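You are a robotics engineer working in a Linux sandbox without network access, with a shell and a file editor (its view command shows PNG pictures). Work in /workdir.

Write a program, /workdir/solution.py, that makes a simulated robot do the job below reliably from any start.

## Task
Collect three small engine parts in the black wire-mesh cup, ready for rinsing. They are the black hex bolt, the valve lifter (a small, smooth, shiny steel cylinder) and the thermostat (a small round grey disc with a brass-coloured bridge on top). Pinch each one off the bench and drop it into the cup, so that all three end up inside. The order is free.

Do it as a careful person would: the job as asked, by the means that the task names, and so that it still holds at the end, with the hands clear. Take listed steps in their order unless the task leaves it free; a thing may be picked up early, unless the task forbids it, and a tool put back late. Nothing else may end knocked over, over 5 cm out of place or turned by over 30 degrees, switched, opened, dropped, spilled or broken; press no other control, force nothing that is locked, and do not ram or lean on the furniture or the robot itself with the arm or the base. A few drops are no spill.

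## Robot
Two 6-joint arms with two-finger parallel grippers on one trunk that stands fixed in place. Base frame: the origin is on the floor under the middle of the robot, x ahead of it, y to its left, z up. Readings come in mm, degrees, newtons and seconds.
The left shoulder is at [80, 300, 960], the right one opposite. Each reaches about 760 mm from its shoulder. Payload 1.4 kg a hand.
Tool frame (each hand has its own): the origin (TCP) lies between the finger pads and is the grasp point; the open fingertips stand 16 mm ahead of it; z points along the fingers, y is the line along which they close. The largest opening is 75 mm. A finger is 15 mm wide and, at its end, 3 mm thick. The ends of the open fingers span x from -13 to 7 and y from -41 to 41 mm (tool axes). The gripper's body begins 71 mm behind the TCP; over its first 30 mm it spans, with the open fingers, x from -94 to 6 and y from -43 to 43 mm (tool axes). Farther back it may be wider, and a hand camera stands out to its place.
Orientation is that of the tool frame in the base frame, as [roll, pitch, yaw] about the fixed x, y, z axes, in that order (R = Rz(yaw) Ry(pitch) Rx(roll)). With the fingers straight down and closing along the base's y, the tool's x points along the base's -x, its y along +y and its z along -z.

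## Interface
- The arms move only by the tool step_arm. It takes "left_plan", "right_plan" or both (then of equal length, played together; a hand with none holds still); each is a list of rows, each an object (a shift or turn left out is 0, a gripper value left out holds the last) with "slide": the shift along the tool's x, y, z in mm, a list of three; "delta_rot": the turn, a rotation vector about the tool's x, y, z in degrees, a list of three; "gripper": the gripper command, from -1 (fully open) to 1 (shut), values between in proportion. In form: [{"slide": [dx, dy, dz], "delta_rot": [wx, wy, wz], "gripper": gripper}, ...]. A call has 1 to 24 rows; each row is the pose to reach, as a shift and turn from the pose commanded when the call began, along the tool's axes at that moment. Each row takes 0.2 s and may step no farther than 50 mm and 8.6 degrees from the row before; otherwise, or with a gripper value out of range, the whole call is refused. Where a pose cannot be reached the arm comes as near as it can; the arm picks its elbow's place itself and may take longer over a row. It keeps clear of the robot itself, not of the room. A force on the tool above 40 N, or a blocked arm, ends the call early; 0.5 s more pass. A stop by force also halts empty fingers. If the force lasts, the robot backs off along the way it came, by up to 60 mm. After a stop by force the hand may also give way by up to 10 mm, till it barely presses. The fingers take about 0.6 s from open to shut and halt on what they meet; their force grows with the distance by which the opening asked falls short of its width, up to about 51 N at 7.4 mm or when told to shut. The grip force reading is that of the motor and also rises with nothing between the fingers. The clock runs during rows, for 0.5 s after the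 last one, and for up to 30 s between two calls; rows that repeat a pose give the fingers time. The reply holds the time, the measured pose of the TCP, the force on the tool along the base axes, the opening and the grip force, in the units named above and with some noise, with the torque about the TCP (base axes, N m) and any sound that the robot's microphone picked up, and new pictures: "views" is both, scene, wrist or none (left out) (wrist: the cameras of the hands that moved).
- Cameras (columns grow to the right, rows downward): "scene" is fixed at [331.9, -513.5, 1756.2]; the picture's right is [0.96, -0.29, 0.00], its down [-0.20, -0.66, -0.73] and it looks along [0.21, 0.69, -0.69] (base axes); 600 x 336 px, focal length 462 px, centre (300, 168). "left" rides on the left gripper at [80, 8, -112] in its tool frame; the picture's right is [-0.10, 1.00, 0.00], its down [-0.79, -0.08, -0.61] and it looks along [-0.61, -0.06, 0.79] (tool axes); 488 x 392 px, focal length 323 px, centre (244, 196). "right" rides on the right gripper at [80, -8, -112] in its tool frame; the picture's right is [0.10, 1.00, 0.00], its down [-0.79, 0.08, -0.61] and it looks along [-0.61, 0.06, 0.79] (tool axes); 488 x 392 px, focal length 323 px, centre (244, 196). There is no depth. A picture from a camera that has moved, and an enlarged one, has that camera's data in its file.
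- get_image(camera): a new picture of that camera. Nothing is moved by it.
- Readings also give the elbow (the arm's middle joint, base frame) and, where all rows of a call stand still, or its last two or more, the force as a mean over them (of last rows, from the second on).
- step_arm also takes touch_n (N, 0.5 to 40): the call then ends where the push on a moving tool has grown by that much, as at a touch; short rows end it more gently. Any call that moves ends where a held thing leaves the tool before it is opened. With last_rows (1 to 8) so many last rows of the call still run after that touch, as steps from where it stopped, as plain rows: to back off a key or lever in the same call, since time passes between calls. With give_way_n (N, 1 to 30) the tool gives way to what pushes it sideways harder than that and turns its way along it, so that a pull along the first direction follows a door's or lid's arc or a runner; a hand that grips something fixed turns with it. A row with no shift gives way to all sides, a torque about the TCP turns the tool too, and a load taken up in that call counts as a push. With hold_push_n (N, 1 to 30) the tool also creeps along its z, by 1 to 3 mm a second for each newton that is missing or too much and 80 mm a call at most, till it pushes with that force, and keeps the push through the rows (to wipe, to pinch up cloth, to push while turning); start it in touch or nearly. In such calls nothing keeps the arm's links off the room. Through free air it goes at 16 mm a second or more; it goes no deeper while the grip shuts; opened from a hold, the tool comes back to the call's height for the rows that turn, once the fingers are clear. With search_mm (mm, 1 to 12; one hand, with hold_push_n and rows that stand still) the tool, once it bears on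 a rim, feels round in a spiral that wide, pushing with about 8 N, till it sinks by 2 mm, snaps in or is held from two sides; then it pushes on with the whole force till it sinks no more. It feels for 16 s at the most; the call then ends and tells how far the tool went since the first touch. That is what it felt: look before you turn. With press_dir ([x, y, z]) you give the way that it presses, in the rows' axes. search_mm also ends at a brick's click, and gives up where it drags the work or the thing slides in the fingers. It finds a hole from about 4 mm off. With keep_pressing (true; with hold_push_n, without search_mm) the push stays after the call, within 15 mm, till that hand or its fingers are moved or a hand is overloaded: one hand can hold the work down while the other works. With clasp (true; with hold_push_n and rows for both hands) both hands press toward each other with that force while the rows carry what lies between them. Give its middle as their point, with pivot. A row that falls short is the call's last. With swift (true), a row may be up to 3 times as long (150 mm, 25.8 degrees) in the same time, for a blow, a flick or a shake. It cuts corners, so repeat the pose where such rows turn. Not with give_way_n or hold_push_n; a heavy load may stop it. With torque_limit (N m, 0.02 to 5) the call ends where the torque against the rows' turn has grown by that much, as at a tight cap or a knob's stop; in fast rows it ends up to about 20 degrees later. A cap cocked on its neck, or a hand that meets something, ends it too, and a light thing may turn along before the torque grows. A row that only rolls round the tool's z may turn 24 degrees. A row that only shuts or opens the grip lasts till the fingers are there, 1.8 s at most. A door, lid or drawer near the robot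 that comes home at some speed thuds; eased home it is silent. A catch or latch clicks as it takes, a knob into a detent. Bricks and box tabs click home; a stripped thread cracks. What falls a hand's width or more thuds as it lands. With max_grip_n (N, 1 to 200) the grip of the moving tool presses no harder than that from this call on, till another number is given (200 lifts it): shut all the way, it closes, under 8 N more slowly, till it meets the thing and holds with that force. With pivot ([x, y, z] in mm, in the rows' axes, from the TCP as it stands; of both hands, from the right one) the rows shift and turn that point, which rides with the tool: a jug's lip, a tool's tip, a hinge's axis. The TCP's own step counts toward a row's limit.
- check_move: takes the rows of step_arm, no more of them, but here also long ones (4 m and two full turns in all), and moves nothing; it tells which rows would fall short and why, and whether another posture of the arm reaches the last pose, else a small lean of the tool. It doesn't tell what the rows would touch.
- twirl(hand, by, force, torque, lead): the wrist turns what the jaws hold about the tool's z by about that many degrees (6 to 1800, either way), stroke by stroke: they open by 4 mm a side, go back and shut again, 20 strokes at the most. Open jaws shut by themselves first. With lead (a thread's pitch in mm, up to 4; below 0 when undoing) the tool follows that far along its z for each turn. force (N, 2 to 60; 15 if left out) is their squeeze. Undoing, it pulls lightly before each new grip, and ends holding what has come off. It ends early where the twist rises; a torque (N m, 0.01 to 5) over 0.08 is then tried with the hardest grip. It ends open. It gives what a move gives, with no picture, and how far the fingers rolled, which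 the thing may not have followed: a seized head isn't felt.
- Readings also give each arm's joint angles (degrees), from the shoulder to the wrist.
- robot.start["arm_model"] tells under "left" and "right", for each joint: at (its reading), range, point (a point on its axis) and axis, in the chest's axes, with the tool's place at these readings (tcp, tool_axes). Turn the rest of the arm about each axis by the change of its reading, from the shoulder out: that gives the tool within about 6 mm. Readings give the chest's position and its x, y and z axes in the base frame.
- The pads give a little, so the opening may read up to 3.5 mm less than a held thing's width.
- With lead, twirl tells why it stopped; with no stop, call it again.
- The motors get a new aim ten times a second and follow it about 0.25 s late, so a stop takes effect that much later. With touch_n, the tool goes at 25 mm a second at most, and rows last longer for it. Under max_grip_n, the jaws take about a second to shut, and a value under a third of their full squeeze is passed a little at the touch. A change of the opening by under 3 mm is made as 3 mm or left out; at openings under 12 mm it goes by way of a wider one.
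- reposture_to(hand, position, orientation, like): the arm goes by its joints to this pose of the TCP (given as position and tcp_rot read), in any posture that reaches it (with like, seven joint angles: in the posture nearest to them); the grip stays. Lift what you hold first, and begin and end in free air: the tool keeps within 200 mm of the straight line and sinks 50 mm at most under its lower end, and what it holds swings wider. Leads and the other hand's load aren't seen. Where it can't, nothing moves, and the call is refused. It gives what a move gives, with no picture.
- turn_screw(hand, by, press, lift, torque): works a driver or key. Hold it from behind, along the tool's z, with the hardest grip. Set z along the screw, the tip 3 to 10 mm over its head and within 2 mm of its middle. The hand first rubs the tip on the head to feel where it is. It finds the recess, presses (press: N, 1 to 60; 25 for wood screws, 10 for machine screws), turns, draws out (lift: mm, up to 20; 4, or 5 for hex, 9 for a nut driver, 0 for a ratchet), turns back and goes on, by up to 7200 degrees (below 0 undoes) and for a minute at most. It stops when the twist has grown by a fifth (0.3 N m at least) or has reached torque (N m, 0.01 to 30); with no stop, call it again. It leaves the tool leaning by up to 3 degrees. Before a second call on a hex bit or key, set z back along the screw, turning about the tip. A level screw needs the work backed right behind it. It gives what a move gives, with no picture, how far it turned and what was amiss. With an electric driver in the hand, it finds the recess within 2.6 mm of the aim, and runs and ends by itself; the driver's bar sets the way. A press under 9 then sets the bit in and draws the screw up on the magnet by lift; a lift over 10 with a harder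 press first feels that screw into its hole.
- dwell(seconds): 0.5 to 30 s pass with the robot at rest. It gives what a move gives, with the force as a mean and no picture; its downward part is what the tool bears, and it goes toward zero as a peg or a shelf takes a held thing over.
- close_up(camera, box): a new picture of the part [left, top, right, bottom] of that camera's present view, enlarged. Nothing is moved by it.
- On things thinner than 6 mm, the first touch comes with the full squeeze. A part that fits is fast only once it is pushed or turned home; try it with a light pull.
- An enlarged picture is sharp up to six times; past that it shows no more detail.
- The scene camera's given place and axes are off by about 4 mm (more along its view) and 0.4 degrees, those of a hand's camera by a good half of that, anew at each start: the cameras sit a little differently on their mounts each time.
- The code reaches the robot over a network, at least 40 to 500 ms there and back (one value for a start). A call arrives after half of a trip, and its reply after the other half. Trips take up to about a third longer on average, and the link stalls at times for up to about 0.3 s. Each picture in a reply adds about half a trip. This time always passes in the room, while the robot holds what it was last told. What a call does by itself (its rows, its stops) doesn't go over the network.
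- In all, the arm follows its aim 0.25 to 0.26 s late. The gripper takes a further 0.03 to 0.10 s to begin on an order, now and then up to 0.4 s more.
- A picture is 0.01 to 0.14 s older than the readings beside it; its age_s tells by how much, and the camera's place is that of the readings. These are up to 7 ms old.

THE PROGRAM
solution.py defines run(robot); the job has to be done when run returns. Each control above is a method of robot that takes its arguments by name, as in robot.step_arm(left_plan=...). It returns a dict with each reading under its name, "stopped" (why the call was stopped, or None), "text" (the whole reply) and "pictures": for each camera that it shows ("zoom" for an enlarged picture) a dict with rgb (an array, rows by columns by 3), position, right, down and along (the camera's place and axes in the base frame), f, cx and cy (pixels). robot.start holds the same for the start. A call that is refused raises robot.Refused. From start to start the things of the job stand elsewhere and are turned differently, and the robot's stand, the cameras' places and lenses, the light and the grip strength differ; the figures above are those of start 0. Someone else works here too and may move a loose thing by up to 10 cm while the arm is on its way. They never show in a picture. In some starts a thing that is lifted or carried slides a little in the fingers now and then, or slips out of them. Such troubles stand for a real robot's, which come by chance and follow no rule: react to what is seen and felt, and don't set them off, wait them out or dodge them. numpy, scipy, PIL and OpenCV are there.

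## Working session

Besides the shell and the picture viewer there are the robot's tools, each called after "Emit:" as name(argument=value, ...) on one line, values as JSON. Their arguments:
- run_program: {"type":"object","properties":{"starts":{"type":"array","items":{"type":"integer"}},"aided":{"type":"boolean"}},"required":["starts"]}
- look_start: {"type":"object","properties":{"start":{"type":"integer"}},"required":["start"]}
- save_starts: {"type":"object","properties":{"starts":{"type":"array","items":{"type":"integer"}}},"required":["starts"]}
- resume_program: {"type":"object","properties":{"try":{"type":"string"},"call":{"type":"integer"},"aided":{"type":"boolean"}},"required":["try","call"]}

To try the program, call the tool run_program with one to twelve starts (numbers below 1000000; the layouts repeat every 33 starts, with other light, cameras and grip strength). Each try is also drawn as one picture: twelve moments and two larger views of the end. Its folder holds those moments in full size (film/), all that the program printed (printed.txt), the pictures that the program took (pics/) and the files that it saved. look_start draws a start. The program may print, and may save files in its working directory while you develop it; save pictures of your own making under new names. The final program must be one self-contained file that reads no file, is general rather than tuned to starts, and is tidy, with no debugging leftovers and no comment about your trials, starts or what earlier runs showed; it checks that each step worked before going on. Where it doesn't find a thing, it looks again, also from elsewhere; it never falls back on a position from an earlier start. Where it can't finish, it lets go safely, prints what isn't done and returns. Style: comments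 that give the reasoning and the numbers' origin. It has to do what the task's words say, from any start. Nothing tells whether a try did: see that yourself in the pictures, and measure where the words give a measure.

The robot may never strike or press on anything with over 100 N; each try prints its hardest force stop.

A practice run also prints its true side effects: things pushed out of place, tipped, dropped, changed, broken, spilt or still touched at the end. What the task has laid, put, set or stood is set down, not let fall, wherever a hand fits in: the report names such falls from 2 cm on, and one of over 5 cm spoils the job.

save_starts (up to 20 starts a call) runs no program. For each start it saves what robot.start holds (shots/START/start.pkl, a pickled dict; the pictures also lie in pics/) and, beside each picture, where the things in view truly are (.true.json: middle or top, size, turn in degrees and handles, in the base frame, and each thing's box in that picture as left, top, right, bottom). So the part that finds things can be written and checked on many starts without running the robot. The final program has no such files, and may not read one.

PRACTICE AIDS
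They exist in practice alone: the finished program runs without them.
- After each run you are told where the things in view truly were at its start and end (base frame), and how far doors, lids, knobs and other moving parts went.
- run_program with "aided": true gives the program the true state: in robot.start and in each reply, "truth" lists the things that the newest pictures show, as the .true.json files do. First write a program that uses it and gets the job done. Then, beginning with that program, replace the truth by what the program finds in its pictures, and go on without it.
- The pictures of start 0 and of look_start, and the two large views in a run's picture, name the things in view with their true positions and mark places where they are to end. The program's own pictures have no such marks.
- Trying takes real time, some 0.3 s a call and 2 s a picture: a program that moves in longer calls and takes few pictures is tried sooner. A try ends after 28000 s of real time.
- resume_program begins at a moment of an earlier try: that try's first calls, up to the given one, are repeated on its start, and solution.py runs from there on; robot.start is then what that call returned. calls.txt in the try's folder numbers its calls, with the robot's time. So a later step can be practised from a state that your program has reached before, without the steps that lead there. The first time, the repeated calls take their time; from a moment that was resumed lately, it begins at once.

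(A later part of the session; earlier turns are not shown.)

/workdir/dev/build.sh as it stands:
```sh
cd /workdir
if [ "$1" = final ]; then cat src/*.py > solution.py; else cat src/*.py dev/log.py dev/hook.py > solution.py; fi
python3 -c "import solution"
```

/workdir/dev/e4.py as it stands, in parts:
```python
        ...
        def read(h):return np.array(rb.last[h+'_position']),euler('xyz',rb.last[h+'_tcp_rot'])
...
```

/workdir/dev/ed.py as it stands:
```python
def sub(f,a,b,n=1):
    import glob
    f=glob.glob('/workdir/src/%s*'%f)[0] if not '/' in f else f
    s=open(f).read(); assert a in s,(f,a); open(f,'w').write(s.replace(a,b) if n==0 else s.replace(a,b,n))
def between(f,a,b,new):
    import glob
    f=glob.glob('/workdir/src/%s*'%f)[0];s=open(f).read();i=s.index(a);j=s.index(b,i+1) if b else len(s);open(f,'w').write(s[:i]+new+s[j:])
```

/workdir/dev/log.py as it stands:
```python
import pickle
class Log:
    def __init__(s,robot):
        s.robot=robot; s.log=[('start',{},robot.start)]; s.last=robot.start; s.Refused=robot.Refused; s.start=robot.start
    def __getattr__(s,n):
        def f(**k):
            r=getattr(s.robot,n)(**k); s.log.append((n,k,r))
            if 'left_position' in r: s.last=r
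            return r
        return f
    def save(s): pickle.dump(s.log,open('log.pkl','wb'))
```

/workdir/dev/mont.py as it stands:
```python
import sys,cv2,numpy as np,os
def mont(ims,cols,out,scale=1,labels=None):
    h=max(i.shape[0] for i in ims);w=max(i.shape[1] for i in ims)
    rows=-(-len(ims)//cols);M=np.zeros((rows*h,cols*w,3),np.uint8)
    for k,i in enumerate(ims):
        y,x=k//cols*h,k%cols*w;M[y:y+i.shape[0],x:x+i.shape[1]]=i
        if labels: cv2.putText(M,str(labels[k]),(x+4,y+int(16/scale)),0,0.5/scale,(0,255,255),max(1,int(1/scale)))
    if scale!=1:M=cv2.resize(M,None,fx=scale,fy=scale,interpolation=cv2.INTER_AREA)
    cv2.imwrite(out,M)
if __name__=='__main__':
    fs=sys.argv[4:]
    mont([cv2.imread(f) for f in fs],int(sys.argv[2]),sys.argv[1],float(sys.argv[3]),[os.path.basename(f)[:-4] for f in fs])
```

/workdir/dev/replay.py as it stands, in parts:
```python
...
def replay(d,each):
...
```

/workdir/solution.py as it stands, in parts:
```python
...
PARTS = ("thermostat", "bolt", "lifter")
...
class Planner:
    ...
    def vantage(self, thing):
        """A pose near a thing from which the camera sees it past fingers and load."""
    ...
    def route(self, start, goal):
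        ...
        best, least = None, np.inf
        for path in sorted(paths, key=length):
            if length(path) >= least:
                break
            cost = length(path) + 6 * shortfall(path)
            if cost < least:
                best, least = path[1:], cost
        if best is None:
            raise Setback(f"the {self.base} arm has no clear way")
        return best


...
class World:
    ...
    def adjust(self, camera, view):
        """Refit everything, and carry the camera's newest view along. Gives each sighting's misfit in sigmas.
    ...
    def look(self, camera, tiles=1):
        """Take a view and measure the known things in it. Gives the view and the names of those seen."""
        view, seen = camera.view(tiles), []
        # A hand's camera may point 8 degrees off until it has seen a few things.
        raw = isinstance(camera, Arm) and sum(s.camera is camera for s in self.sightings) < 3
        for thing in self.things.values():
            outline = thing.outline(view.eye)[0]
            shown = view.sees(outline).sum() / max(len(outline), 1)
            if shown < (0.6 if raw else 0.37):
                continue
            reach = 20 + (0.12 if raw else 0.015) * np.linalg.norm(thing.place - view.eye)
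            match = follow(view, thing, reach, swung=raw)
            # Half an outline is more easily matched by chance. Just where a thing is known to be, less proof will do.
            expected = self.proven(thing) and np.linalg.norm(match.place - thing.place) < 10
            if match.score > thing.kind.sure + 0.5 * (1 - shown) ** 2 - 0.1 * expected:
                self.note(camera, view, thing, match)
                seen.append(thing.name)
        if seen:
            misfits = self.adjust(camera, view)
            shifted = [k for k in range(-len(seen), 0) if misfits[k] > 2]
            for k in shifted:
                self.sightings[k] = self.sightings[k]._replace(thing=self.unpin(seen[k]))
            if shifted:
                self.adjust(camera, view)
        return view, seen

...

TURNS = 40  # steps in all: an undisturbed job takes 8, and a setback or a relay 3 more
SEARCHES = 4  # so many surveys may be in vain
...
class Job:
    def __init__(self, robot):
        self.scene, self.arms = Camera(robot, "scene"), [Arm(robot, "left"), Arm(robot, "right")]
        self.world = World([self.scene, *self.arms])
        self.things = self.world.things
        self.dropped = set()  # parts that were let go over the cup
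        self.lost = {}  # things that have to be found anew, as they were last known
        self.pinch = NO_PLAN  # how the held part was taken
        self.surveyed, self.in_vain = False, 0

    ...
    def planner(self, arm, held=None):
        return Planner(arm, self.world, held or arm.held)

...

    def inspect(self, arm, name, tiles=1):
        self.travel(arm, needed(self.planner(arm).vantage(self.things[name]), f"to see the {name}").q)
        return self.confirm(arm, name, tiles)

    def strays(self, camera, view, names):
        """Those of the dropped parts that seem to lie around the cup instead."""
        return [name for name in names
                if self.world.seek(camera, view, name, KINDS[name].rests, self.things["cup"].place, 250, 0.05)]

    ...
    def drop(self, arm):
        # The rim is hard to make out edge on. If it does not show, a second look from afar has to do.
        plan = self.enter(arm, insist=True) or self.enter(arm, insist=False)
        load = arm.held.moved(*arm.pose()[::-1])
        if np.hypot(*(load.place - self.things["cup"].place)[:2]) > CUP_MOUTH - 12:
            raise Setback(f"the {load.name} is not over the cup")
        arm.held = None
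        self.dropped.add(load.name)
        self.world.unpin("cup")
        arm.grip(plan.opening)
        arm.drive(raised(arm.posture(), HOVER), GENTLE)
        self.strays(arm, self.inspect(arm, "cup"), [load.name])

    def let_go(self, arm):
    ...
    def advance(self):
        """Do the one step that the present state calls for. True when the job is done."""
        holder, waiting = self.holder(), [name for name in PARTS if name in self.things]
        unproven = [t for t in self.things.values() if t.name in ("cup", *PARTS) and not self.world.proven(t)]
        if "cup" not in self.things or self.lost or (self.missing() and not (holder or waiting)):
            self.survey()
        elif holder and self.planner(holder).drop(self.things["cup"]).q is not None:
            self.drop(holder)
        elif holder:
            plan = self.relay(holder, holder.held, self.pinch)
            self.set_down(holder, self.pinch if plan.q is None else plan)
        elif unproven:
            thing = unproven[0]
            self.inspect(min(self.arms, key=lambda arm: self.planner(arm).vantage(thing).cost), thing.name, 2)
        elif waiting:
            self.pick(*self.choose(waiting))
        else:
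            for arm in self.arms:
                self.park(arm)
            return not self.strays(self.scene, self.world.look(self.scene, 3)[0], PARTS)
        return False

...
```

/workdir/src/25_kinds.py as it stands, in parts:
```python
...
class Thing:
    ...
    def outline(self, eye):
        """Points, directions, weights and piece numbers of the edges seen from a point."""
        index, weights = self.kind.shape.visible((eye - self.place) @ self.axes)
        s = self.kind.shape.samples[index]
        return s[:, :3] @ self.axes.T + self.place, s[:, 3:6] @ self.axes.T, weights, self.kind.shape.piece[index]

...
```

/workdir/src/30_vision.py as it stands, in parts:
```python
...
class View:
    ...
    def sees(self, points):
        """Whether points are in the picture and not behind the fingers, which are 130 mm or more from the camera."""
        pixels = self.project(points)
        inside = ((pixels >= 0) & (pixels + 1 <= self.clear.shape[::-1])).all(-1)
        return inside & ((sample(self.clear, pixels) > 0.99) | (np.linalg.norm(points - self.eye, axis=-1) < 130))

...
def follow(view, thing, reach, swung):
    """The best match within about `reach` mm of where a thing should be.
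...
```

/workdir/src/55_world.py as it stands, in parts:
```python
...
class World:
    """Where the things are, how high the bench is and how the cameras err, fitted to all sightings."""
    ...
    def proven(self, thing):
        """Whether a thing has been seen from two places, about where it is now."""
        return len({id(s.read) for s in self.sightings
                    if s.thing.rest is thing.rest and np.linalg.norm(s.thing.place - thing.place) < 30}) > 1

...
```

```bash
cd /workdir && cat runs/016_start301/printed.txt | head -40; grep -v drive runs/016_start301/trace.txt | cut -c1-170 | head -90
```

```text
FAULT shift lifter [ -6. -80.   0.]
Setback: the lifter is not where it was
FAULT shift thermostat [35. 16.  0.]
Setback: the thermostat is not where it was
FAULT shift cup [-54.  13.   0.]
Setback: the cup is not where it was
FAULT shift bolt [-41. -48.   0.]
Setback: the bolt is not where it was
Done: the three parts were dropped into the cup, and none lies around it.
  0.0 #0 RECOVER
  0.0 #0   grip 75.0 -> 75.0 [398.5 299.2 884.7] 
  3.9 #3 RECOVER
  3.9 #3   grip 75.0 -> 75.0 [ 397.5 -299.9  884.3] 
  8.1 #6 SURVEY
 15.8 #18 look 1 scene  seen [] lvl 900.0 err [0. 0. 0. 0. 0. 0.]
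 15.8 #18   seek cup FOUND [713.6 110.8 955.9] 0 0.77@713,110/0 0.35@716,95/0 0.27@757,-74/0 cpu 2
 15.8 #18   seek head no   0.38@362,356/0 0.27@755,-80/0 0.25@427,249/0 cpu 5
 15.8 #18   seek pump FOUND [758.4 -66.1 950.7] 0 0.71@758,-66/0 0.34@758,-32/0 0.26@709,104/0 cpu 10
 15.8 #18   seek gear no   0.38@537,320/0 0.26@716,99/0 0.22@709,46/0 cpu 11
 15.8 #18   seek thermostat FOUND [ 620.3 -156.7  925. ] 0 0.70@620,-156/0 0.23@712,46/0 0.22@525,301/0 cpu 13
 15.8 #18   seek bolt FOUND [601.1  32.4 914.2] 93.5 0.88@601,32/93 0.40@247,-397/93 0.39@803,-169/93 cpu 17
 15.8 #18   seek lifter FOUND [574.1 217.1 930.1] 0 0.71@574,217/0 0.39@686,120/0 0.29@820,-56/0 cpu 18
 39.6 #24 look 2 left cup 0.19 cup 0.78 cup 0.77 cup 0.78 ther 0.06 ther 0.76 bolt 0.12 bolt 0.81 bolt 0.87 bolt 0.46 lift 0.04 lift 0.86 lift 0.87 lift 0.87 seen ['cup',
 39.6 #24   seek head no   0.40@497,304/0 0.39@525,224/0 0.34@662,171/0 cpu 21
 39.6 #24   seek gear FOUND [535.9 326.5 922. ] 0 0.74@535,326/0 0.27@804,77/0 0.22@817,49/0 cpu 23
 47.6 #30 look 3 left cup 0.29 cup 0.70 cup 0.53 cup 0.75 pump 0.62 pump 0.64 pump 0.62 pump 0.61 ther 0.41 ther 0.79 ther 0.82 ther 0.77 bolt 0.38 bolt 0.86 bolt 0.85 bo
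 47.6 #30   seek head no   0.54@325,-100/0 0.51@285,-30/0 0.41@353,-166/0 cpu 27
 62.7 #37 look 4 right pump 0.31 pump 0.60 pump 0.60 pump 0.64 ther 0.18 ther 0.73 ther 0.73 ther 0.21 bolt 0.31 bolt 0.75 bolt 0.77 bolt 0.76 lift 0.32 lift 0.66 lift 0.
 62.7 #37   seek head no   0.44@763,26/0 0.41@565,-112/0 0.31@1096,186/0 cpu 31
 69.0 #43 look 5 right pump 0.72 pump 0.73 pump 0.61 pump 0.62 bolt 0.84 bolt 0.44 bolt 0.41 bolt 0.37 lift 0.69 lift 0.68 lift 0.65 lift 0.70 gear 0.73 gear 0.73 gear 0.
 69.0 #43   seek head FOUND [ 701.2  373.4 1000.2] 0 0.85@701,373/0 0.47@744,407/0 0.26@311,25/0 cpu 35
 69.0 #43 PICK left lifter 0
 69.0 #43   grip 75.0 -> 75.0 [ 127.   629.5 1118.9] 
 88.4 #48 look 6 left cup 0.69 cup 0.52 cup 0.75 cup 0.75 ther 0.59 ther 0.77 ther 0.76 ther 0.75 bolt 0.34 bolt 0.80 bolt 0.79 bolt 0.79 lift 0.09 lift 0.09 lift 0.13 li
 88.4 #48   seek lifter FOUND [569.3 225.5 928.5] 0 0.82@569,225/0 0.67@569,225/180 0.46@573,225/90 cpu 40
 88.4 #48 SETBACK in confirm the lifter is not where it was
 88.4 #48 SETBACK in pick the lifter is not where it was
 88.4 #48 RECOVER
 88.4 #48   grip 75.0 -> 75.0 [ 532.5  151.5 1002. ] 
 94.6 #49 RECOVER
 94.6 #49   grip 75.0 -> 75.0 [ 115.  -624.8 1131.8] 
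 94.6 #49 PICK left lifter 0
 94.6 #49   grip 75.0 -> 75.0 [ 528.9  151.7 1038.5] 
 97.2 #51 look 7 left cup 0.74 cup 0.77 cup 0.77 cup 0.74 bolt 0.86 bolt 0.86 bolt 0.83 bolt 0.84 lift 0.82 lift 0.84 lift 0.83 lift 0.84 seen ['cup', 'bolt', 'lift'] lvl
 97.2 #51   confirmed lifter [567.6 228.2 928.1]
100.5 #54 look 8 left bolt 0.88 bolt 0.88 bolt 0.89 bolt 0.83 lift 0.82 lift 0.81 lift 0.81 lift 0.71 seen ['bolt', 'lift'] lvl 904.4 err [-0.3  0.3  0.1  3.8  3.6 -1.9  
100.5 #54   confirmed lifter [567.4 227.1 928.1]
103.9 #56   grip 0 -> 20.1 [567.6 225.9 932.5] 
105.7 #57 DROP
105.7 #57 INSPECT
107.6 #59 look 9 left cup 0.69 cup 0.73 cup 0.72 cup 0.48 head 0.87 head 0.87 head 0.45 head 0.54 seen ['cup', 'head'] lvl 904.7 err [-0.4  0.2  0.3  3.8  3.8 -2.   8.2 -
107.6 #59   confirmed cup [709.8 122.4 954. ]
111.8 #62 look 10 left cup 0.39 cup 0.80 cup 0.73 cup 0.39 pump 0.51 pump 0.47 pump 0.64 pump 0.45 seen ['cup', 'pump'] lvl 902.9 err [-0.4  0.8  0.1  3.5  3.7 -1.9  6.7 
114.8 #65 look 11 left cup 0.80 cup 0.75 cup 0.67 cup 0.70 pump 0.58 pump 0.61 pump 0.67 pump 0.65 seen ['cup', 'pump'] lvl 902.6 err [-0.4  0.9  0.1  3.5  3.6 -1.9  6.5 
116.7 #66   grip 45 -> 45.3 [ 713.2  115.4 1029. ] thud
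118.3 #67 INSPECT
120.3 #69 look 12 left cup 0.28 cup 0.72 cup 0.36 cup 0.46 pump 0.64 pump 0.65 pump 0.65 pump 0.65 seen ['cup', 'pump'] lvl 903.5 err [-0.4  0.7  0.1  3.6  3.6 -1.9  7.  
120.3 #69   confirmed cup [714.5 124.2 953. ]
120.3 #69   seek lifter no   0.48@794,115/90 0.42@751,166/180 0.42@742,80/180 cpu 49
120.3 #69 PICK right thermostat 0
120.3 #69   grip 75.0 -> 75.0 [ 114.2 -625.6 1130.9] 
139.8 #74 look 13 right cup 0.56 cup 0.57 cup 0.63 cup 0.54 pump 0.56 pump 0.50 pump 0.48 pump 0.42 ther 0.13 ther 0.48 ther 0.32 ther 0.41 bolt 0.75 bolt 0.30 bolt 0.82 
139.8 #74   seek thermostat FOUND [ 616.5 -149.7  924.9] 0 0.86@616,-149/0 0.46@615,-150/52 0.39@635,-145/0 cpu 60
139.8 #74 SETBACK in confirm the thermostat is not where it was
139.8 #74 SETBACK in pick the thermostat is not where it was
139.8 #74 RECOVER
139.8 #74   grip 45 -> 45.3 [ 124.5  629.8 1125.2] 
139.8 #74 RECOVER
139.8 #74   grip 75.0 -> 75.0 [ 606.  -151.3  973.7] 
152.6 #75 PICK right thermostat 0
152.6 #75   grip 75.0 -> 75.0 [ 604.4 -150.7 1015.6] 
154.6 #77 look 14 right cup 0.63 cup 0.41 cup 0.42 cup 0.61 pump 0.55 pump 0.52 pump 0.29 pump 0.28 bolt 0.72 bolt 0.72 bolt 0.78 bolt 0.67 ther 0.72 ther 0.73 ther 0.72 
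154.6 #77   confirmed thermostat [ 617.8 -149.1  923.9]
156.8 #79 look 15 right ther 0.78 ther 0.79 ther 0.57 ther 0.77 seen ['ther'] lvl 904.9 err [-0.   0.3 -0.   0.6  0.3  0.  -1.6 -1.4 -0.7]
156.8 #79   confirmed thermostat [ 618.  -148.8  924. ]
160.4 #81   grip 0 -> 52.4 [ 619.1 -149.1  923.4] 
162.5 #82 DROP
162.5 #82 INSPECT
164.3 #84 look 16 right cup 0.61 cup 0.59 cup 0.64 cup 0.28 pump 0.52 pump 0.50 pump 0.35 pump 0.50 seen ['cup', 'pump'] lvl 904.4 err [ 0.1  0.4  0.1  0.5  0.3  0.3 -2.1
164.3 #84   confirmed cup [714.3 121.9 954. ]
169.2 #87 look 17 right  seen [] lvl 904.4 err [ 0.1  0.4  0.1  0.5  0.3  0.3 -2.1 -1.6 -0.5]
171.9 #88 INSPECT
174.5 #90 look 18 right cup 0.64 cup 0.63 cup 0.62 cup 0.46 pump 0.52 pump 0.46 pump 0.48 pump 0.36 seen ['cup', 'pump'] lvl 904.2 err [ 0.1  0.5  0.1  0.4  0.3  0.6 -2.6
174.5 #90   confirmed cup [715.1 121.  954. ]
179.6 #93 look 19 right cup 0.34 cup 0.34 cup 0.39 cup 0.35 seen [] lvl 904.2 err [ 0.1  0.5  0.1  0.4  0.3  0.6 -2.6 -1.8 -0.5]
179.6 #94 look 20 right cup 0.25 cup 0.27 cup 0.25 cup 0.43 seen [] lvl 904.2 err [ 0.1  0.5  0.1  0.4  0.3  0.6 -2.6 -1.8 -0.5]
182.8 #96   grip 75.0 -> 75.0 [ 662.   134.3 1030.3] thud
185.0 #97 INSPECT
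187.4 #99 look 21 right cup 0.16 cup 0.17 cup 0.18 cup 0.17 gear 0.47 gear 0.63 gear 0.63 gear 0.62 head 0.81 head 0.81 head 0.81 head 0.81 seen ['gear', 'head'] lvl 903.
187.4 #99   seek cup FOUND [716.2 117.1 952.7] 0 0.74@716,117/0 0.71@715,116/0 0.23@651,141/0 cpu 65
187.4 #99 SETBACK in confirm the cup is not where it was
187.4 #99 SETBACK in inspect the cup is not where it was
187.4 #99 SETBACK in drop the cup is not where it was
187.4 #99 RECOVER
187.4 #99   grip 45 -> 45.3 [ 127.   630.8 1123.7] 
187.4 #99 RECOVER
187.4 #99   grip 75.0 -> 75.0 [ 537.9   46.5 1038.5] 
187.4 #99 PICK left bolt 0
189.9 #100   grip 75.0 -> 75.0 [ 126.4  631.  1124.2] 
```

```bash
cd /workdir && ls runs/016_start301 | head -80; cat dev/replay.py; cat dev/t25.py; cat dev/t24.py
```

```text
calls.txt
film
film.png
log.pkl
pics
printed.txt
solution.py
trace.txt
v01_scene.jpg
v02_left.jpg
v03_left.jpg
v04_right.jpg
v05_right.jpg
v06_left.jpg
v07_left.jpg
v08_left.jpg
v09_left.jpg
v10_left.jpg
v11_left.jpg
v12_left.jpg
v13_right.jpg
v14_right.jpg
v15_right.jpg
v16_right.jpg
v17_right.jpg
v18_right.jpg
v19_right.jpg
v20_right.jpg
v21_right.jpg
v22_left.jpg
v23_left.jpg
v24_left.jpg
v25_left.jpg
v26_left.jpg
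v27_left.jpg
v28_left.jpg
v29_scene.jpg
"""Replays the looks of a logged run through the present World code."""
exec(open('/workdir/dev/lib.py').read())
class Fake:
    def __init__(s,L): s.L=L;s.start=L[0][2];s.i=0
    def get_image(s,**k): s.j=s.i;return s.L[s.i][2]
    def close_up(s,**k): s.j+=1;return s.L[s.j][2]
def replay(d,each):
    L=pickle.load(open(d+'/log.pkl','rb'));rb=Fake(L);job=Job(rb);w=job.world;n=0;T={}
    cams={c.name:c for c in w.cameras}
    for i,(name,k,r) in enumerate(L):
        rb.i=i
        for o in r.get('truth',[]):
            if o['name'] in NAME:T[NAME[o['name']]]=np.array(o['centre'])
        for arm in job.arms:
            if arm.name+'_plan' in k or k.get('hand')==arm.name:
                arm.note(r)
                g=k.get(arm.name+'_plan',[{}])[0].get('gripper')
                if g==1 and arm.width>1.5:
                    p=min((t for t in job.things.values() if t.name in PARTS),key=lambda t:np.linalg.norm(t.place-arm.pose()[0]))
                    del job.things[p.name];arm.held=job.in_hand(p,*arm.pose())
                elif g is not None and arm.held:
                    if arm.pose()[0][2]>w.level+70: job.dropped.add(arm.held.name);w.unpin('cup')
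                    else:
                        p=arm.held.moved(*arm.pose()[::-1]);job.lost[p.name]=p
                    arm.held=None
        if name=='get_image':
            j=i+1
            while j<len(L) and L[j][0]=='close_up':j+=1
            tiles=max(1,int((j-i-1)**.5));cam=cams[k['camera']];n+=1
            if n<=5 or job.lost or job.missing(): job.scan(cam,tiles)
            else: w.look(cam,tiles)
            job.surveyed=n>=5
            each(job,cam,n,i,T)
exec(open('/workdir/dev/replay.py').read())
want=[int(a) for a in sys.argv[2:]];ims=[];S=[];V=[]
sup=support
def support(v,t,sh):
    s=sup(v,t,sh);S.append((t,s,v.project(t.outline(v.eye)[0]),v));return s
def each(job,cam,n,i,T):
    if n in want:
        v=S[0][3];k=1 if v.rgb.shape[1]>700 else 2
        im=cv2.resize(np.clip(v.rgb,0,255).astype(np.uint8)[...,::-1],None,fx=k,fy=k)
        for t,s,U,_ in S:
            print(n,t.name,round(s,2),t.place,T.get(t.name))
            for u in (U.clip(-9999,9999)+.5)*k:cv2.circle(im,(int(u[0]),int(u[1])),1,(0,255,0),-1)
        ims.append(cv2.resize(im,(976,784)))
    S.clear()
replay(sys.argv[1],each)
while len(ims)%2:ims.append(ims[0]*0)
cv2.imwrite('dev/a.png',np.vstack([np.hstack(ims[k:k+2]) for k in range(0,len(ims),2)]))
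exec(open('/workdir/dev/replay.py').read())
def each(job,cam,n,i,T):
    w=job.world;o,A=cam.pose();S=''
    for s in w.sightings:
        if s.read is cam.read and s.thing is w.things.get(s.thing.name):
            off=(s.thing.place-o)@A-s.match.place;l=s.match.place-s.eye;r=np.linalg.norm(l);l/=r
            ac=np.linalg.norm(off-l*(off@l));S+=' %s %.1f/%.1f'%(s.thing.name[:4],ac/np.hypot(.3,.004*r),off@l/(.012*r))
    h=job.holder();X=''
    if 'cup' in w.things:
        X='cup err %s'%(w.things['cup'].place-T['cup'])
        if h and h.held.name in T:X+=' rel %s'%(w.things['cup'].place-h.held.moved(*h.pose()[::-1]).place-T['cup']+T[h.held.name])[:2]
    print(n,cam.name[0],S,'|',X,len(w.landmarks()))
for d in sys.argv[1:]:
    print(d);replay(d,each)
```

```bash
cd /workdir && python3 -c "
import cv2,numpy as np
d='runs/016_start301/'
ims=[cv2.resize(cv2.imread(d+n),(650,522)) for n in ['v10_left.jpg','v11_left.jpg','v12_left.jpg','v16_right.jpg','v17_right.jpg','v20_right.jpg']]
cv2.imwrite('dev/a.png',np.vstack([np.hstack(ims[:3]),np.hstack(ims[3:])]))
"
```

```text
(no output)
```

View /workdir/dev/a.png

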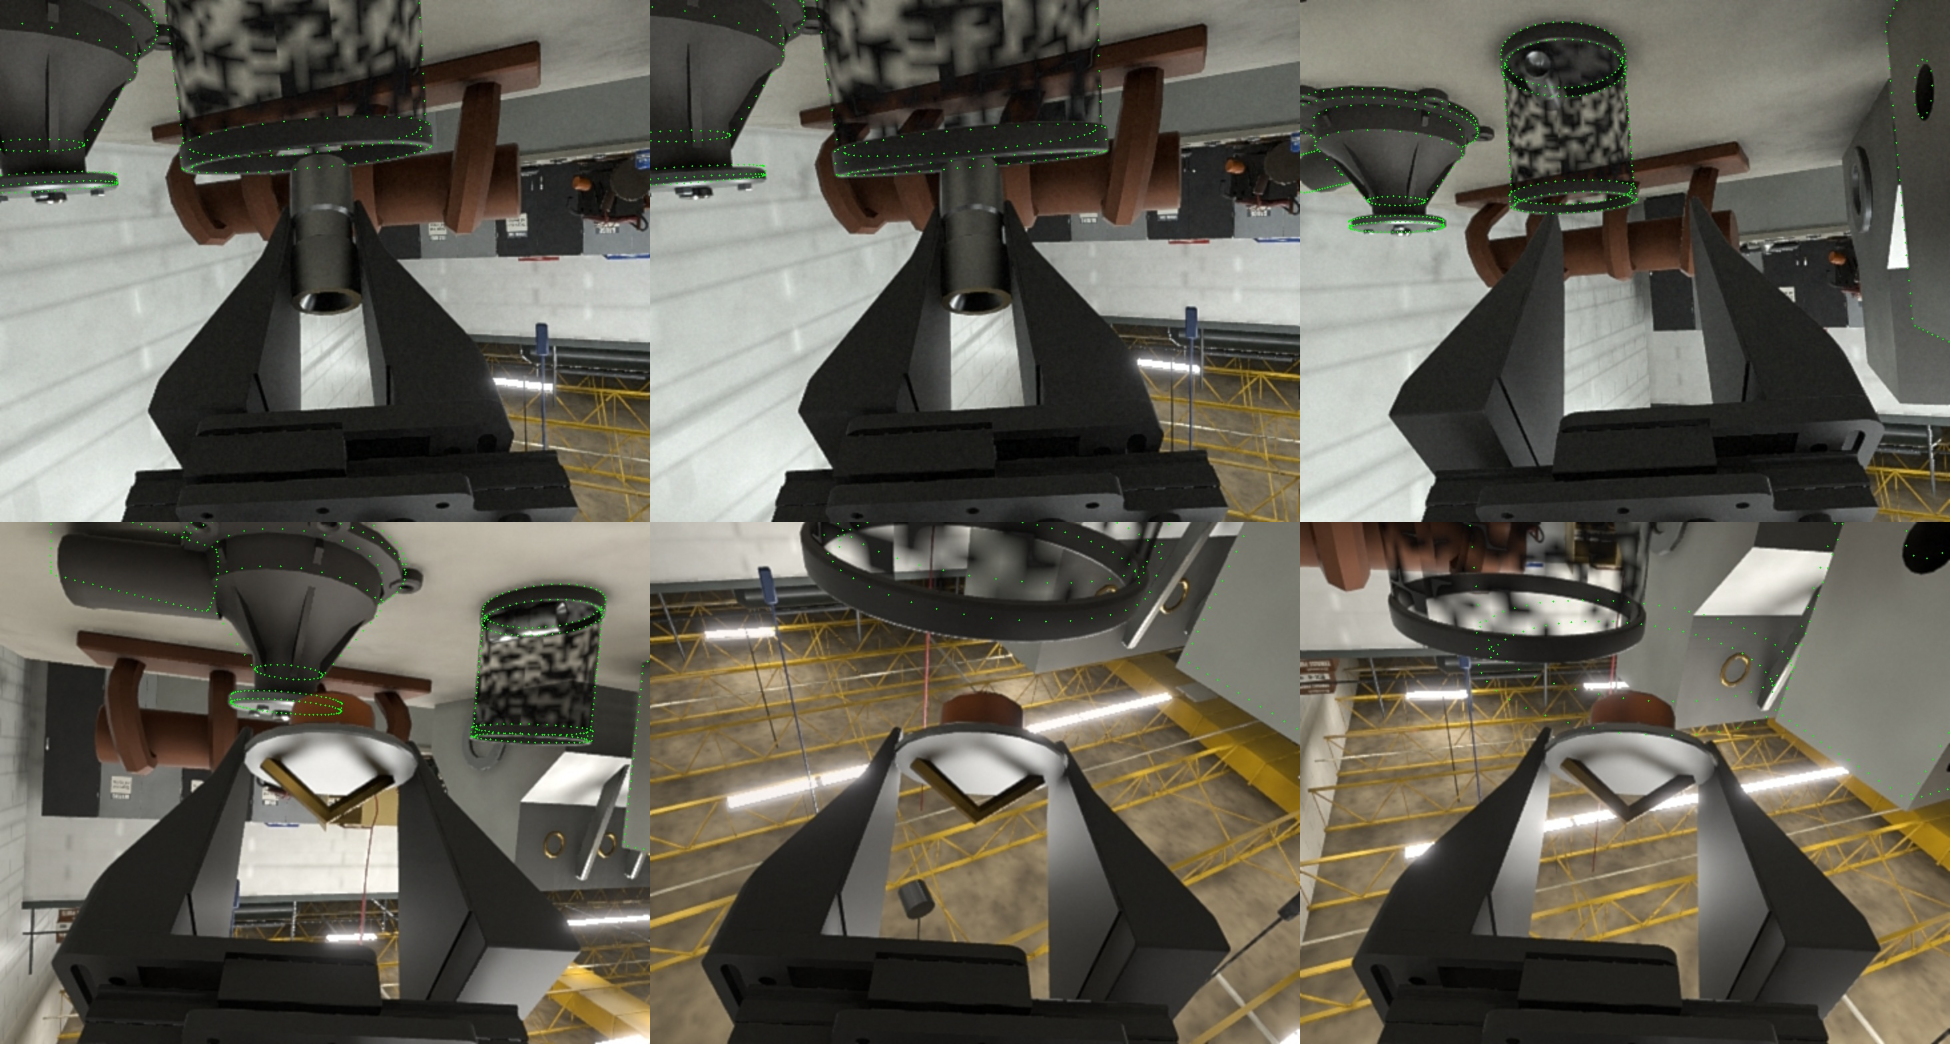

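```bash
cd /workdir && nproc && free -g | head -2 && cat dev/lib.py && cat > dev/t34.py <<'E'
exec(open('/workdir/dev/replay.py').read())
# matches of things of which little shows
lk=World.look
CUR={}
def look(w,cam,tiles=1):
    view=cam.view(tiles)
    for t in w.things.values():
        o=t.outline(view.eye)[0];sh=view.sees(o).sum()/max(len(o),1)
        if 0.15<sh<0.37 and sum(s.camera is cam for s in w.sightings)>=3:
            m=follow(view,t,20+.015*np.linalg.norm(t.place-view.eye),False)
            ex=w.proven(t) and np.linalg.norm(m.place-t.place)<10
            thr=t.kind.sure+.5*(1-sh)**2-.1*ex
            print(CUR['d'][5:],t.name,'shown %.2f score %.2f thr %.2f'%(sh,m.score,thr),'ACC' if m.score>thr else '   ','move',(m.place-t.place).round(),'range %.0f'%np.linalg.norm(t.place-view.eye),flush=True)
    return lk(w,cam,tiles)
World.look=look
for d in sys.argv[1:]:
    CUR['d']=d
    replay(d,lambda *a:None)
E
sh dev/build.sh final; ls -d runs/01[2-6]_* | OMP_NUM_THREADS=1 timeout 570 xargs -P 4 -n 1 python3 dev/t34.py > dev/t34.out 2>&1; grep -c . dev/t34.out; grep " cup " dev/t34.out | awk '$NF<200' | head -40; grep ACC dev/t34.out | grep -v " cup " | head -50
```

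```text
2
               total        used        free      shared  buff/cache   available
Mem:               3           0           3           0           0           3
import sys,glob,pickle,time
sys.path.insert(0,'/workdir/dev')
from mont import mont
for f in sorted(glob.glob('/workdir/src/*.py')):exec(compile(open(f).read(),f,'exec'))
np.set_printoptions(precision=1,suppress=True,linewidth=190)
NAME={'hex bolt':'bolt','gummed valve lifter':'lifter','thermostat':'thermostat','pen pot':'cup','timing gear':'gear','water pump':'pump','twin-cam head':'head'}
def true_pose(o):
    k=NAME[o['name']];R=euler('z',o['yaw']);t=np.array(o['centre'][:2]+[o['foot_top_z'][0]])
    t=t+R@{'bolt':[0,0,7.5],'lifter':[0,0,24],'thermostat':[0,0,18.5],'cup':[0,0,49],'gear':[0,0,12],'pump':[-29,3,45],'head':[180,-10,95]}[k]
    if k=='bolt':R=R@euler('y',93.5)
    return k,R,t
def overlay(v,items,k=1):
    im=cv2.resize((255*(v.rgb[...,::-1]/255)**.65).astype(np.uint8),None,fx=k,fy=k,interpolation=cv2.INTER_CUBIC);U=[]
    for n,R,t in items:
        i,w=KINDS[n].shape.visible(R.T@(v.eye-t));U.append((v.project(KINDS[n].shape.samples[i,:3]@R.T+t)+.5)*k-.5)
        for u,o in zip(np.clip(U[-1],-9999,9999),w):cv2.circle(im,(round(u[0]),round(u[1])),1,(0,255,0) if o==1 else (0,160,255),-1)
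    return im,U
def crop(im,U,size=300,pad=15):
    m=(U.min(0)+U.max(0))/2;h=int((U.max(0)-U.min(0)).max()+2*pad)
    return cv2.resize(cv2.getRectSubPix(im,(h,h),m.tolist()),(size,size),interpolation=cv2.INTER_AREA)
def mosaic9(L):
    Z=[r['pictures']['zoom'] for n,k,r in L if n=='close_up'][:9]
    return View({**Z[0],'rgb':np.vstack([np.hstack([z['rgb'] for z in Z[j:j+3]]) for j in (0,3,6)])})
def true_thing(n,R,t):return Thing(n,KINDS[n].rests[0],t,R)
def load_views():
    for s,c,pic,cl,P in pickle.load(open('/workdir/dev/views.pkl','rb')):
        v=View(pic);v.clear=cl.astype(np.float32)
        yield s,c,v,{n:true_thing(n,R@euler('z',{'pump':10,'gear':3}.get(n,0)),t+(R@[1.9,2.1,0] if n=='pump' else 0)) for n,R,t in P}
import json,types
def layout(i):
    T={}
    for f in glob.glob('/workdir/shots/%d/pics/*.true.json'%i):
        for o in json.load(open(f))['things']:
            if o['name'] in NAME:
                n,R,t=true_pose(o);T[n]=true_thing(n,R@euler('z',10*(n=='pump')),t)
    return T,T['bolt'].place[2]-7.5
SHOULDER=BASES
def log_views(d):
    """views of a log in look order, uncorrected, with the truth"""
    L=pickle.load(open(d+'/log.pkl','rb'));out=[];T={}
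    for i,(n,k,r) in enumerate(L):
        if n!='get_image':continue
        Z=[];j=i+1;tr=list(r.get('truth',[]))
        while j<len(L) and L[j][0]=='close_up':Z.append(L[j][2]['pictures']['zoom']);tr+=L[j][2].get('truth',[]);j+=1
        w=r['pictures'][k['camera']];t=int(len(Z)**.5)
        if Z:
            h,wd=np.array(w['rgb'].shape[:2])//t
            P=[z['rgb']*(w['rgb'][a//t*h:a//t*h+h,a%t*wd:a%t*wd+wd].mean((0,1))+1)/(z['rgb'].mean((0,1))+1) for a,z in enumerate(Z)]
            w={**Z[0],'rgb':np.vstack([np.hstack(P[a:a+t]) for a in range(0,t*t,t)])}
        out.append((k['camera'],w,{o['name']:o for o in tr},i))
    return out
def lean_of(axes): return np.degrees(np.arccos(np.clip(-axes[2, 2], -1, 1)))
384
012_start103 cup shown 0.32 score 0.65 thr 0.65     move [ 1. -7.  1.] range 178
012_start103 cup shown 0.16 score 0.51 thr 0.87     move [  6. -11.  -2.] range 150
014_start202 cup shown 0.23 score 0.83 thr 0.72 ACC move [-1. -0.  1.] range 111
014_start202 cup shown 0.28 score 0.81 thr 0.68 ACC move [-2.  1.  1.] range 111
014_start202 cup shown 0.28 score 0.82 thr 0.68 ACC move [-2.  1.  1.] range 111
014_start202 cup shown 0.27 score 0.69 thr 0.68 ACC move [-5.  6.  5.] range 195
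014_start202 cup shown 0.17 score 0.46 thr 0.76     move [-0. -1.  1.] range 169
016_start301 cup shown 0.28 score 0.80 thr 0.68 ACC move [-2. -5.  2.] range 121
016_start301 cup shown 0.17 score 0.46 thr 0.77     move [ 4. -2. -1.] range 176
016_start306 cup shown 0.28 score 0.46 thr 0.78     move [  5. -15.  -6.] range 39
012_start105 head shown 0.18 score 0.87 thr 0.86 ACC move [-8. -2.  1.] range 521
012_start103 thermostat shown 0.34 score 0.79 thr 0.66 ACC move [ 4.  0. -3.] range 488
012_start103 gear shown 0.23 score 0.68 thr 0.62 ACC move [2. 4. 1.] range 196
012_start103 gear shown 0.23 score 0.68 thr 0.62 ACC move [ 1. -1. -1.] range 162
012_start103 pump shown 0.32 score 0.70 thr 0.56 ACC move [5. 6. 5.] range 483
012_start105 head shown 0.24 score 0.92 thr 0.81 ACC move [ 7.  2. -1.] range 267
012_start103 bolt shown 0.35 score 0.89 thr 0.77 ACC move [ 1.  6. -3.] range 256
012_start103 gear shown 0.22 score 0.77 thr 0.63 ACC move [ 1. -0.  4.] range 419
012_start105 head shown 0.16 score 0.91 thr 0.87 ACC move [-3. -4.  3.] range 286
012_start107 pump shown 0.31 score 0.76 thr 0.57 ACC move [-2. -1.  1.] range 289
012_start107 lifter shown 0.21 score 0.73 thr 0.72 ACC move [-1. -2.  1.] range 310
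012_start105 head shown 0.29 score 0.99 thr 0.77 ACC move [ 1. -1.  0.] range 377
012_start107 pump shown 0.30 score 0.67 thr 0.58 ACC move [-2. -2.  4.] range 228
012_start107 lifter shown 0.23 score 0.76 thr 0.71 ACC move [2. 2. 1.] range 219
012_start100 pump shown 0.37 score 0.66 thr 0.63 ACC move [-12.  -1.   5.] range 321
012_start103 head shown 0.31 score 0.87 thr 0.76 ACC move [ 0. -0. -2.] range 296
012_start107 pump shown 0.30 score 0.75 thr 0.68 ACC move [-13.   7.   7.] range 383
012_start107 pump shown 0.21 score 0.65 thr 0.64 ACC move [-3. -2. -0.] range 359
012_start100 head shown 0.28 score 1.00 thr 0.78 ACC move [ 1. -1. -0.] range 374
012_start100 head shown 0.32 score 0.92 thr 0.75 ACC move [ 9.  1. -2.] range 443
012_start100 pump shown 0.35 score 0.54 thr 0.54 ACC move [ 6. -2. -1.] range 377
012_start100 pump shown 0.26 score 0.72 thr 0.60 ACC move [ 1. -2. -2.] range 511
012_start100 head shown 0.31 score 0.90 thr 0.76 ACC move [-5. -1.  2.] range 441
012_start100 gear shown 0.29 score 0.78 thr 0.57 ACC move [1. 3. 4.] range 828
012_start100 head shown 0.31 score 1.00 thr 0.76 ACC move [-2. -1. -2.] range 504
012_start100 gear shown 0.29 score 0.75 thr 0.58 ACC move [1. 2. 2.] range 828
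012_start112 pump shown 0.33 score 0.77 thr 0.56 ACC move [ 2. -1. -5.] range 578
012_start115 bolt shown 0.32 score 0.79 thr 0.79 ACC move [ 4.  1. -0.] range 290
012_start115 pump shown 0.28 score 0.68 thr 0.59 ACC move [-0. -0. -1.] range 281
012_start112 pump shown 0.35 score 0.71 thr 0.54 ACC move [ 3. -6.  1.] range 467
012_start115 head shown 0.37 score 0.75 thr 0.72 ACC move [-3.  2.  7.] range 303
012_start112 head shown 0.33 score 0.86 thr 0.75 ACC move [-4.  1.  3.] range 286
012_start115 head shown 0.37 score 0.74 thr 0.72 ACC move [ 2. -7. -0.] range 521
013_start118 pump shown 0.23 score 0.66 thr 0.63 ACC move [2. 0. 2.] range 408
013_start118 head shown 0.22 score 0.95 thr 0.82 ACC move [3. 1. 0.] range 339
013_start118 pump shown 0.28 score 0.82 thr 0.59 ACC move [ 5. -4. -3.] range 457
013_start119 pump shown 0.36 score 0.77 thr 0.53 ACC move [ 9. -2. -4.] range 544
013_start118 head shown 0.25 score 1.00 thr 0.80 ACC move [ 1.  2. -1.] range 556
013_start118 head shown 0.35 score 0.82 thr 0.73 ACC move [ 2.  1. -1.] range 270
013_start119 pump shown 0.35 score 0.69 thr 0.54 ACC move [ 4.  0. -2.] range 378
013_start119 pump shown 0.28 score 0.73 thr 0.59 ACC move [ 3.  3. -2.] range 352
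013_start121 gear shown 0.22 score 0.72 thr 0.63 ACC move [ 5.  0. -2.] range 406
013_start119 pump shown 0.34 score 0.71 thr 0.55 ACC move [2. 2. 0.] range 557
013_start119 head shown 0.25 score 0.97 thr 0.80 ACC move [4. 1. 2.] range 291
013_start119 gear shown 0.37 score 0.68 thr 0.52 ACC move [ 1. -0. -1.] range 228
013_start121 pump shown 0.31 score 0.61 thr 0.57 ACC move [ 1. -1.  1.] range 376
013_start119 pump shown 0.36 score 0.68 thr 0.54 ACC move [-3. -5.  2.] range 380
013_start121 pump shown 0.26 score 0.61 thr 0.61 ACC move [ 0. -1. -1.] range 351
013_start121 bolt shown 0.31 score 0.88 thr 0.80 ACC move [ 5.  3. -1.] range 222
013_start119 pump shown 0.26 score 0.75 thr 0.61 ACC move [-4. -5.  2.] range 352
```

```bash
cd /workdir && cat > dev/e6.py <<'E'
exec(open('/workdir/dev/ed.py').read())
sub('55','''            outline = thing.outline(view.eye)[0]
            shown = view.sees(outline).sum() / max(len(outline), 1)
            if shown < (0.6 if raw else 0.37):
                continue
            reach = 20 + (0.12 if raw else 0.015) * np.linalg.norm(thing.place - view.eye)
            match = follow(view, thing, reach, swung=raw)
''','''            outline, distance = thing.outline(view.eye)[0], np.linalg.norm(thing.place - view.eye)
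            shown = view.sees(outline).sum() / max(len(outline), 1)
            # Right at the fingers, the cup's rim alone fills half the picture's width.
            if shown < (0.6 if raw else 0.2 if distance < 140 else 0.37):
                continue
            match = follow(view, thing, 20 + (0.12 if raw else 0.015) * distance, swung=raw)
''')
sub('55','''            misfits = self.adjust(camera, view)
''','''            # A thing that still disagrees with its earlier sightings has been nudged; that is no camera's error.
            misfits = self.adjust(camera, view)
''')
sub('50','{self.base} arm','{self.arm.name} arm')
sub('60','''        self.dropped = set()  # parts that were let go over the cup
''','''        self.dropped = set()  # parts that were let go over the cup
        self.unchecked = []  # those of them that have not yet been sought around it
''')
sub('60','''        self.dropped.add(load.name)
''','''        self.dropped.add(load.name)
        self.unchecked.append(load.name)
''')
sub('60','''        self.strays(arm, self.inspect(arm, "cup"), [load.name])
''','')
sub('60','''    def inspect(self, arm, name, tiles=1):''','''    def inspector(self, name):
        return min(self.arms, key=lambda arm: self.planner(arm).vantage(self.things[name]).cost)

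    def inspect(self, arm, name, tiles=1):''')
sub('60','''        unproven = [t for t in self.things.values() if t.name in ("cup", *PARTS) and not self.world.proven(t)]
''','''        unproven = [t.name for t in self.things.values() if t.name in ("cup", *PARTS) and not self.world.proven(t)]
''')
sub('60','''        elif unproven:
            thing = unproven[0]
            self.inspect(min(self.arms, key=lambda arm: self.planner(arm).vantage(thing).cost), thing.name, 2)
''','''        elif self.unchecked:
            arm = self.inspector("cup")
            self.strays(arm, self.inspect(arm, "cup"), self.unchecked)
            self.unchecked.clear()
        elif unproven:
            self.inspect(self.inspector(unproven[0]), unproven[0], 2)
''')
sub('60','TURNS = 40  # steps in all: an undisturbed job takes 8, and a setback or a relay 3 more','TURNS = 45  # steps in all: an undisturbed job takes 11, and each setback or relay about 3 more')
E
python3 dev/e6.py && sh dev/build.sh; cat dev/fault.py >> solution.py; echo "FAULTS={'bolt':['low','high'],'lifter':['low','high'],'thermostat':['low','high'],'cup':['']}" >> solution.py; python3 -c "import solution"
```

```text
(no output)
```

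Emit:
run_program(starts=[312,313,314,315,317], aided=true)

```text
start 312: the program ran to its end; ended at 390 s after 207 calls; force stops 0; side effects: none; picture: runs/017_start312/film.png
truly, at the start (base frame, mm): hex bolt middle [529.0, 93.0, 918.0], turned -165.0 degrees; pen pot middle [661.0, 25.0, 957.0], turned -74.0 degrees; gummed valve lifter middle [579.0, 20.0, 932.0], turned 163.0 degrees; thermostat middle [523.0, -217.0, 918.0], turned 179.0 degrees; timing gear middle [542.0, 224.0, 920.0], turned -94.0 degrees; ball bearing middle [543.0, 432.0, 916.0], turned -92.0 degrees; rocker arm middle [641.0, -416.0, 918.0], turned 0.0 degrees; water pump middle [671.0, -173.0, 954.0], turned -91.0 degrees; twin-cam head middle [733.0, 431.0, 1003.0], turned -93.0 degrees
truly, at the end (base frame, mm): hex bolt middle [654.0, 18.0, 947.0], turned -20.0 degrees; pen pot middle [655.0, 21.0, 957.0], turned -75.0 degrees; gummed valve lifter middle [640.0, 20.0, 923.0], turned -177.0 degrees; thermostat middle [672.0, 28.0, 929.0], turned -119.0 degrees
FAULT slip thermostat [ 503. -222.  969.]
Setback: the thermostat has left the fingers
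FAULT slip bolt [ 502.   22. 1023.]
Setback: the bolt has left the fingers
FAULT slip lifter [557.  22. 977.]
Setback: the lifter has left the fingers
Done: the three parts were dropped into the cup, and none lies around it.

start 313: the program ran to its end; ended at 821 s after 437 calls; force stops 0; side effects: none; picture: runs/017_start313/film.png
truly, at the start (base frame, mm): hex bolt middle [620.0, -38.0, 906.0], turned 46.0 degrees; pen pot middle [682.0, 63.0, 945.0], turned -74.0 degrees; gummed valve lifter middle [473.0, -13.0, 920.0], turned -22.0 degrees; thermostat middle [563.0, -145.0, 907.0], turned 151.0 degrees; timing gear middle [554.0, 242.0, 908.0], turned -97.0 degrees; ball bearing middle [569.0, 449.0, 905.0], turned -95.0 degrees; water pump middle [697.0, -231.0, 943.0], turned -94.0 degrees; twin-cam head middle [759.0, 436.0, 991.0], turned -97.0 degrees; oil filter middle [580.0, 662.0, 946.0], turned -91.0 degrees
truly, at the end (base frame, mm): hex bolt middle [712.0, 70.0, 934.0], turned 120.0 degrees; pen pot middle [687.0, 64.0, 945.0], turned -73.0 degrees; gummed valve lifter middle [664.0, 55.0, 924.0], turned 105.0 degrees; thermostat middle [690.0, 80.0, 929.0], turned 116.0 degrees
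FAULT slip thermostat [ 565. -138. 1023.]
Setback: the thermostat has left the fingers
Setback: the thermostat is not where it was
Setback: the thermostat is not where it was
Setback: the thermostat is not where it was
FAULT slip lifter [462.  -6. 980.]
Setback: the lifter has left the fingers
Setback: the lifter is not where it was
Setback: the lifter is not where it was
Setback: the lifter is not where it was
Setback: the lifter is not where it was
FAULT slip bolt [596. -51. 956.]
Setback: the bolt has left the fingers
Done: the three parts were dropped into the cup, and none lies around it.

start 314: the program ran to its end; ended at 293 s after 194 calls; force stops 0; side effects: none; picture: runs/017_start314/film.png
truly, at the start (base frame, mm): hex bolt middle [543.0, -517.0, 906.0], turned -70.0 degrees; pen pot middle [712.0, -497.0, 945.0], turned -115.0 degrees; gummed valve lifter middle [502.0, -295.0, 920.0], turned -37.0 degrees; thermostat middle [348.0, -529.0, 907.0], turned -101.0 degrees; water pump middle [475.0, -666.0, 943.0], turned -139.0 degrees
truly, at the end (base frame, mm): hex bolt middle [716.0, -502.0, 930.0], turned -20.0 degrees; pen pot middle [717.0, -497.0, 945.0], turned -114.0 degrees; gummed valve lifter middle [727.0, -499.0, 942.0], turned -99.0 degrees; thermostat middle [717.0, -488.0, 911.0], turned -41.0 degrees; rocker arm middle [273.0, -806.0, 907.0], turned -48.0 degrees; water pump middle [475.0, -666.0, 943.0], turned -139.0 degrees
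FAULT slip thermostat [ 333. -524.  963.]
Setback: the thermostat has left the fingers
FAULT slip bolt [ 535. -505.  961.]
Setback: the bolt has left the fingers
FAULT slip lifter [ 485. -296.  977.]
Setback: the lifter has left the fingers
Done: the three parts were dropped into the cup, and none lies around it.

start 315: the program ran to its end; ended at 350 s after 238 calls; force stops 0; side effects: none; picture: runs/017_start315/film.png
truly, at the start (base frame, mm): hex bolt middle [598.0, 33.0, 905.0], turned 136.0 degrees; pen pot middle [755.0, 121.0, 944.0], turned -43.0 degrees; gummed valve lifter middle [696.0, 219.0, 919.0], turned 162.0 degrees; thermostat middle [657.0, -248.0, 906.0], turned 123.0 degrees; timing gear middle [548.0, 278.0, 907.0], turned -91.0 degrees; twin-cam head middle [730.0, 494.0, 990.0], turned -90.0 degrees; oil filter middle [526.0, 698.0, 945.0], turned -84.0 degrees
truly, at the end (base frame, mm): hex bolt middle [758.0, 118.0, 905.0], turned -30.0 degrees; pen pot middle [760.0, 122.0, 944.0], turned -42.0 degrees; gummed valve lifter middle [749.0, 114.0, 972.0], turned 112.0 degrees; thermostat middle [767.0, 127.0, 926.0], turned 109.0 degrees
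FAULT slip bolt [ 576.   87. 1018.]
Setback: the bolt has left the fingers
FAULT slip thermostat [ 535.   65. 1022.]
Setback: the thermostat has left the fingers
FAULT slip lifter [665. 202. 963.]
Setback: the lifter has left the fingers
Done: the three parts were dropped into the cup, and none lies around it.

start 317: the program ran to its end; ended at 1338 s after 443 calls; force stops 0; side effects: thermostat s1 on the floor; gummed lifter on the floor; gummed lifter was dropped, not set down; thermostat s1 was dropped, not set down; picture: runs/017_start317/film.png
truly, at the start (base frame, mm): hex bolt middle [522.0, -106.0, 919.0], turned 109.0 degrees; pen pot middle [609.0, 62.0, 958.0], turned 87.0 degrees; gummed valve lifter middle [512.0, 94.0, 933.0], turned -105.0 degrees; thermostat middle [526.0, -335.0, 919.0], turned 40.0 degrees; timing gear middle [585.0, 220.0, 921.0], turned -101.0 degrees; rocker arm middle [646.0, -465.0, 919.0], turned -7.0 degrees; water pump middle [705.0, -227.0, 955.0], turned -98.0 degrees; twin-cam head middle [801.0, 402.0, 1004.0], turned -100.0 degrees
truly, at the end (base frame, mm): hex bolt middle [510.0, -80.0, 919.0], turned 106.0 degrees; pen pot middle [609.0, 62.0, 958.0], turned 87.0 degrees
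FAULT slip thermostat [ 511. -121. 1036.]
Setback: the thermostat has left the fingers
Setback: not found: thermostat
FAULT slip lifter [ 529.  208. 1070.]
Setback: the lifter has left the fingers
Setback: not found: thermostat, lifter
FAULT slip bolt [513. -76. 961.]
Setback: the bolt has left the fingers
Setback: not found: thermostat
Setback: the lifter is not where it was
Setback: not found: thermostat
Not known to be in the cup: thermostat, bolt, lifter
```

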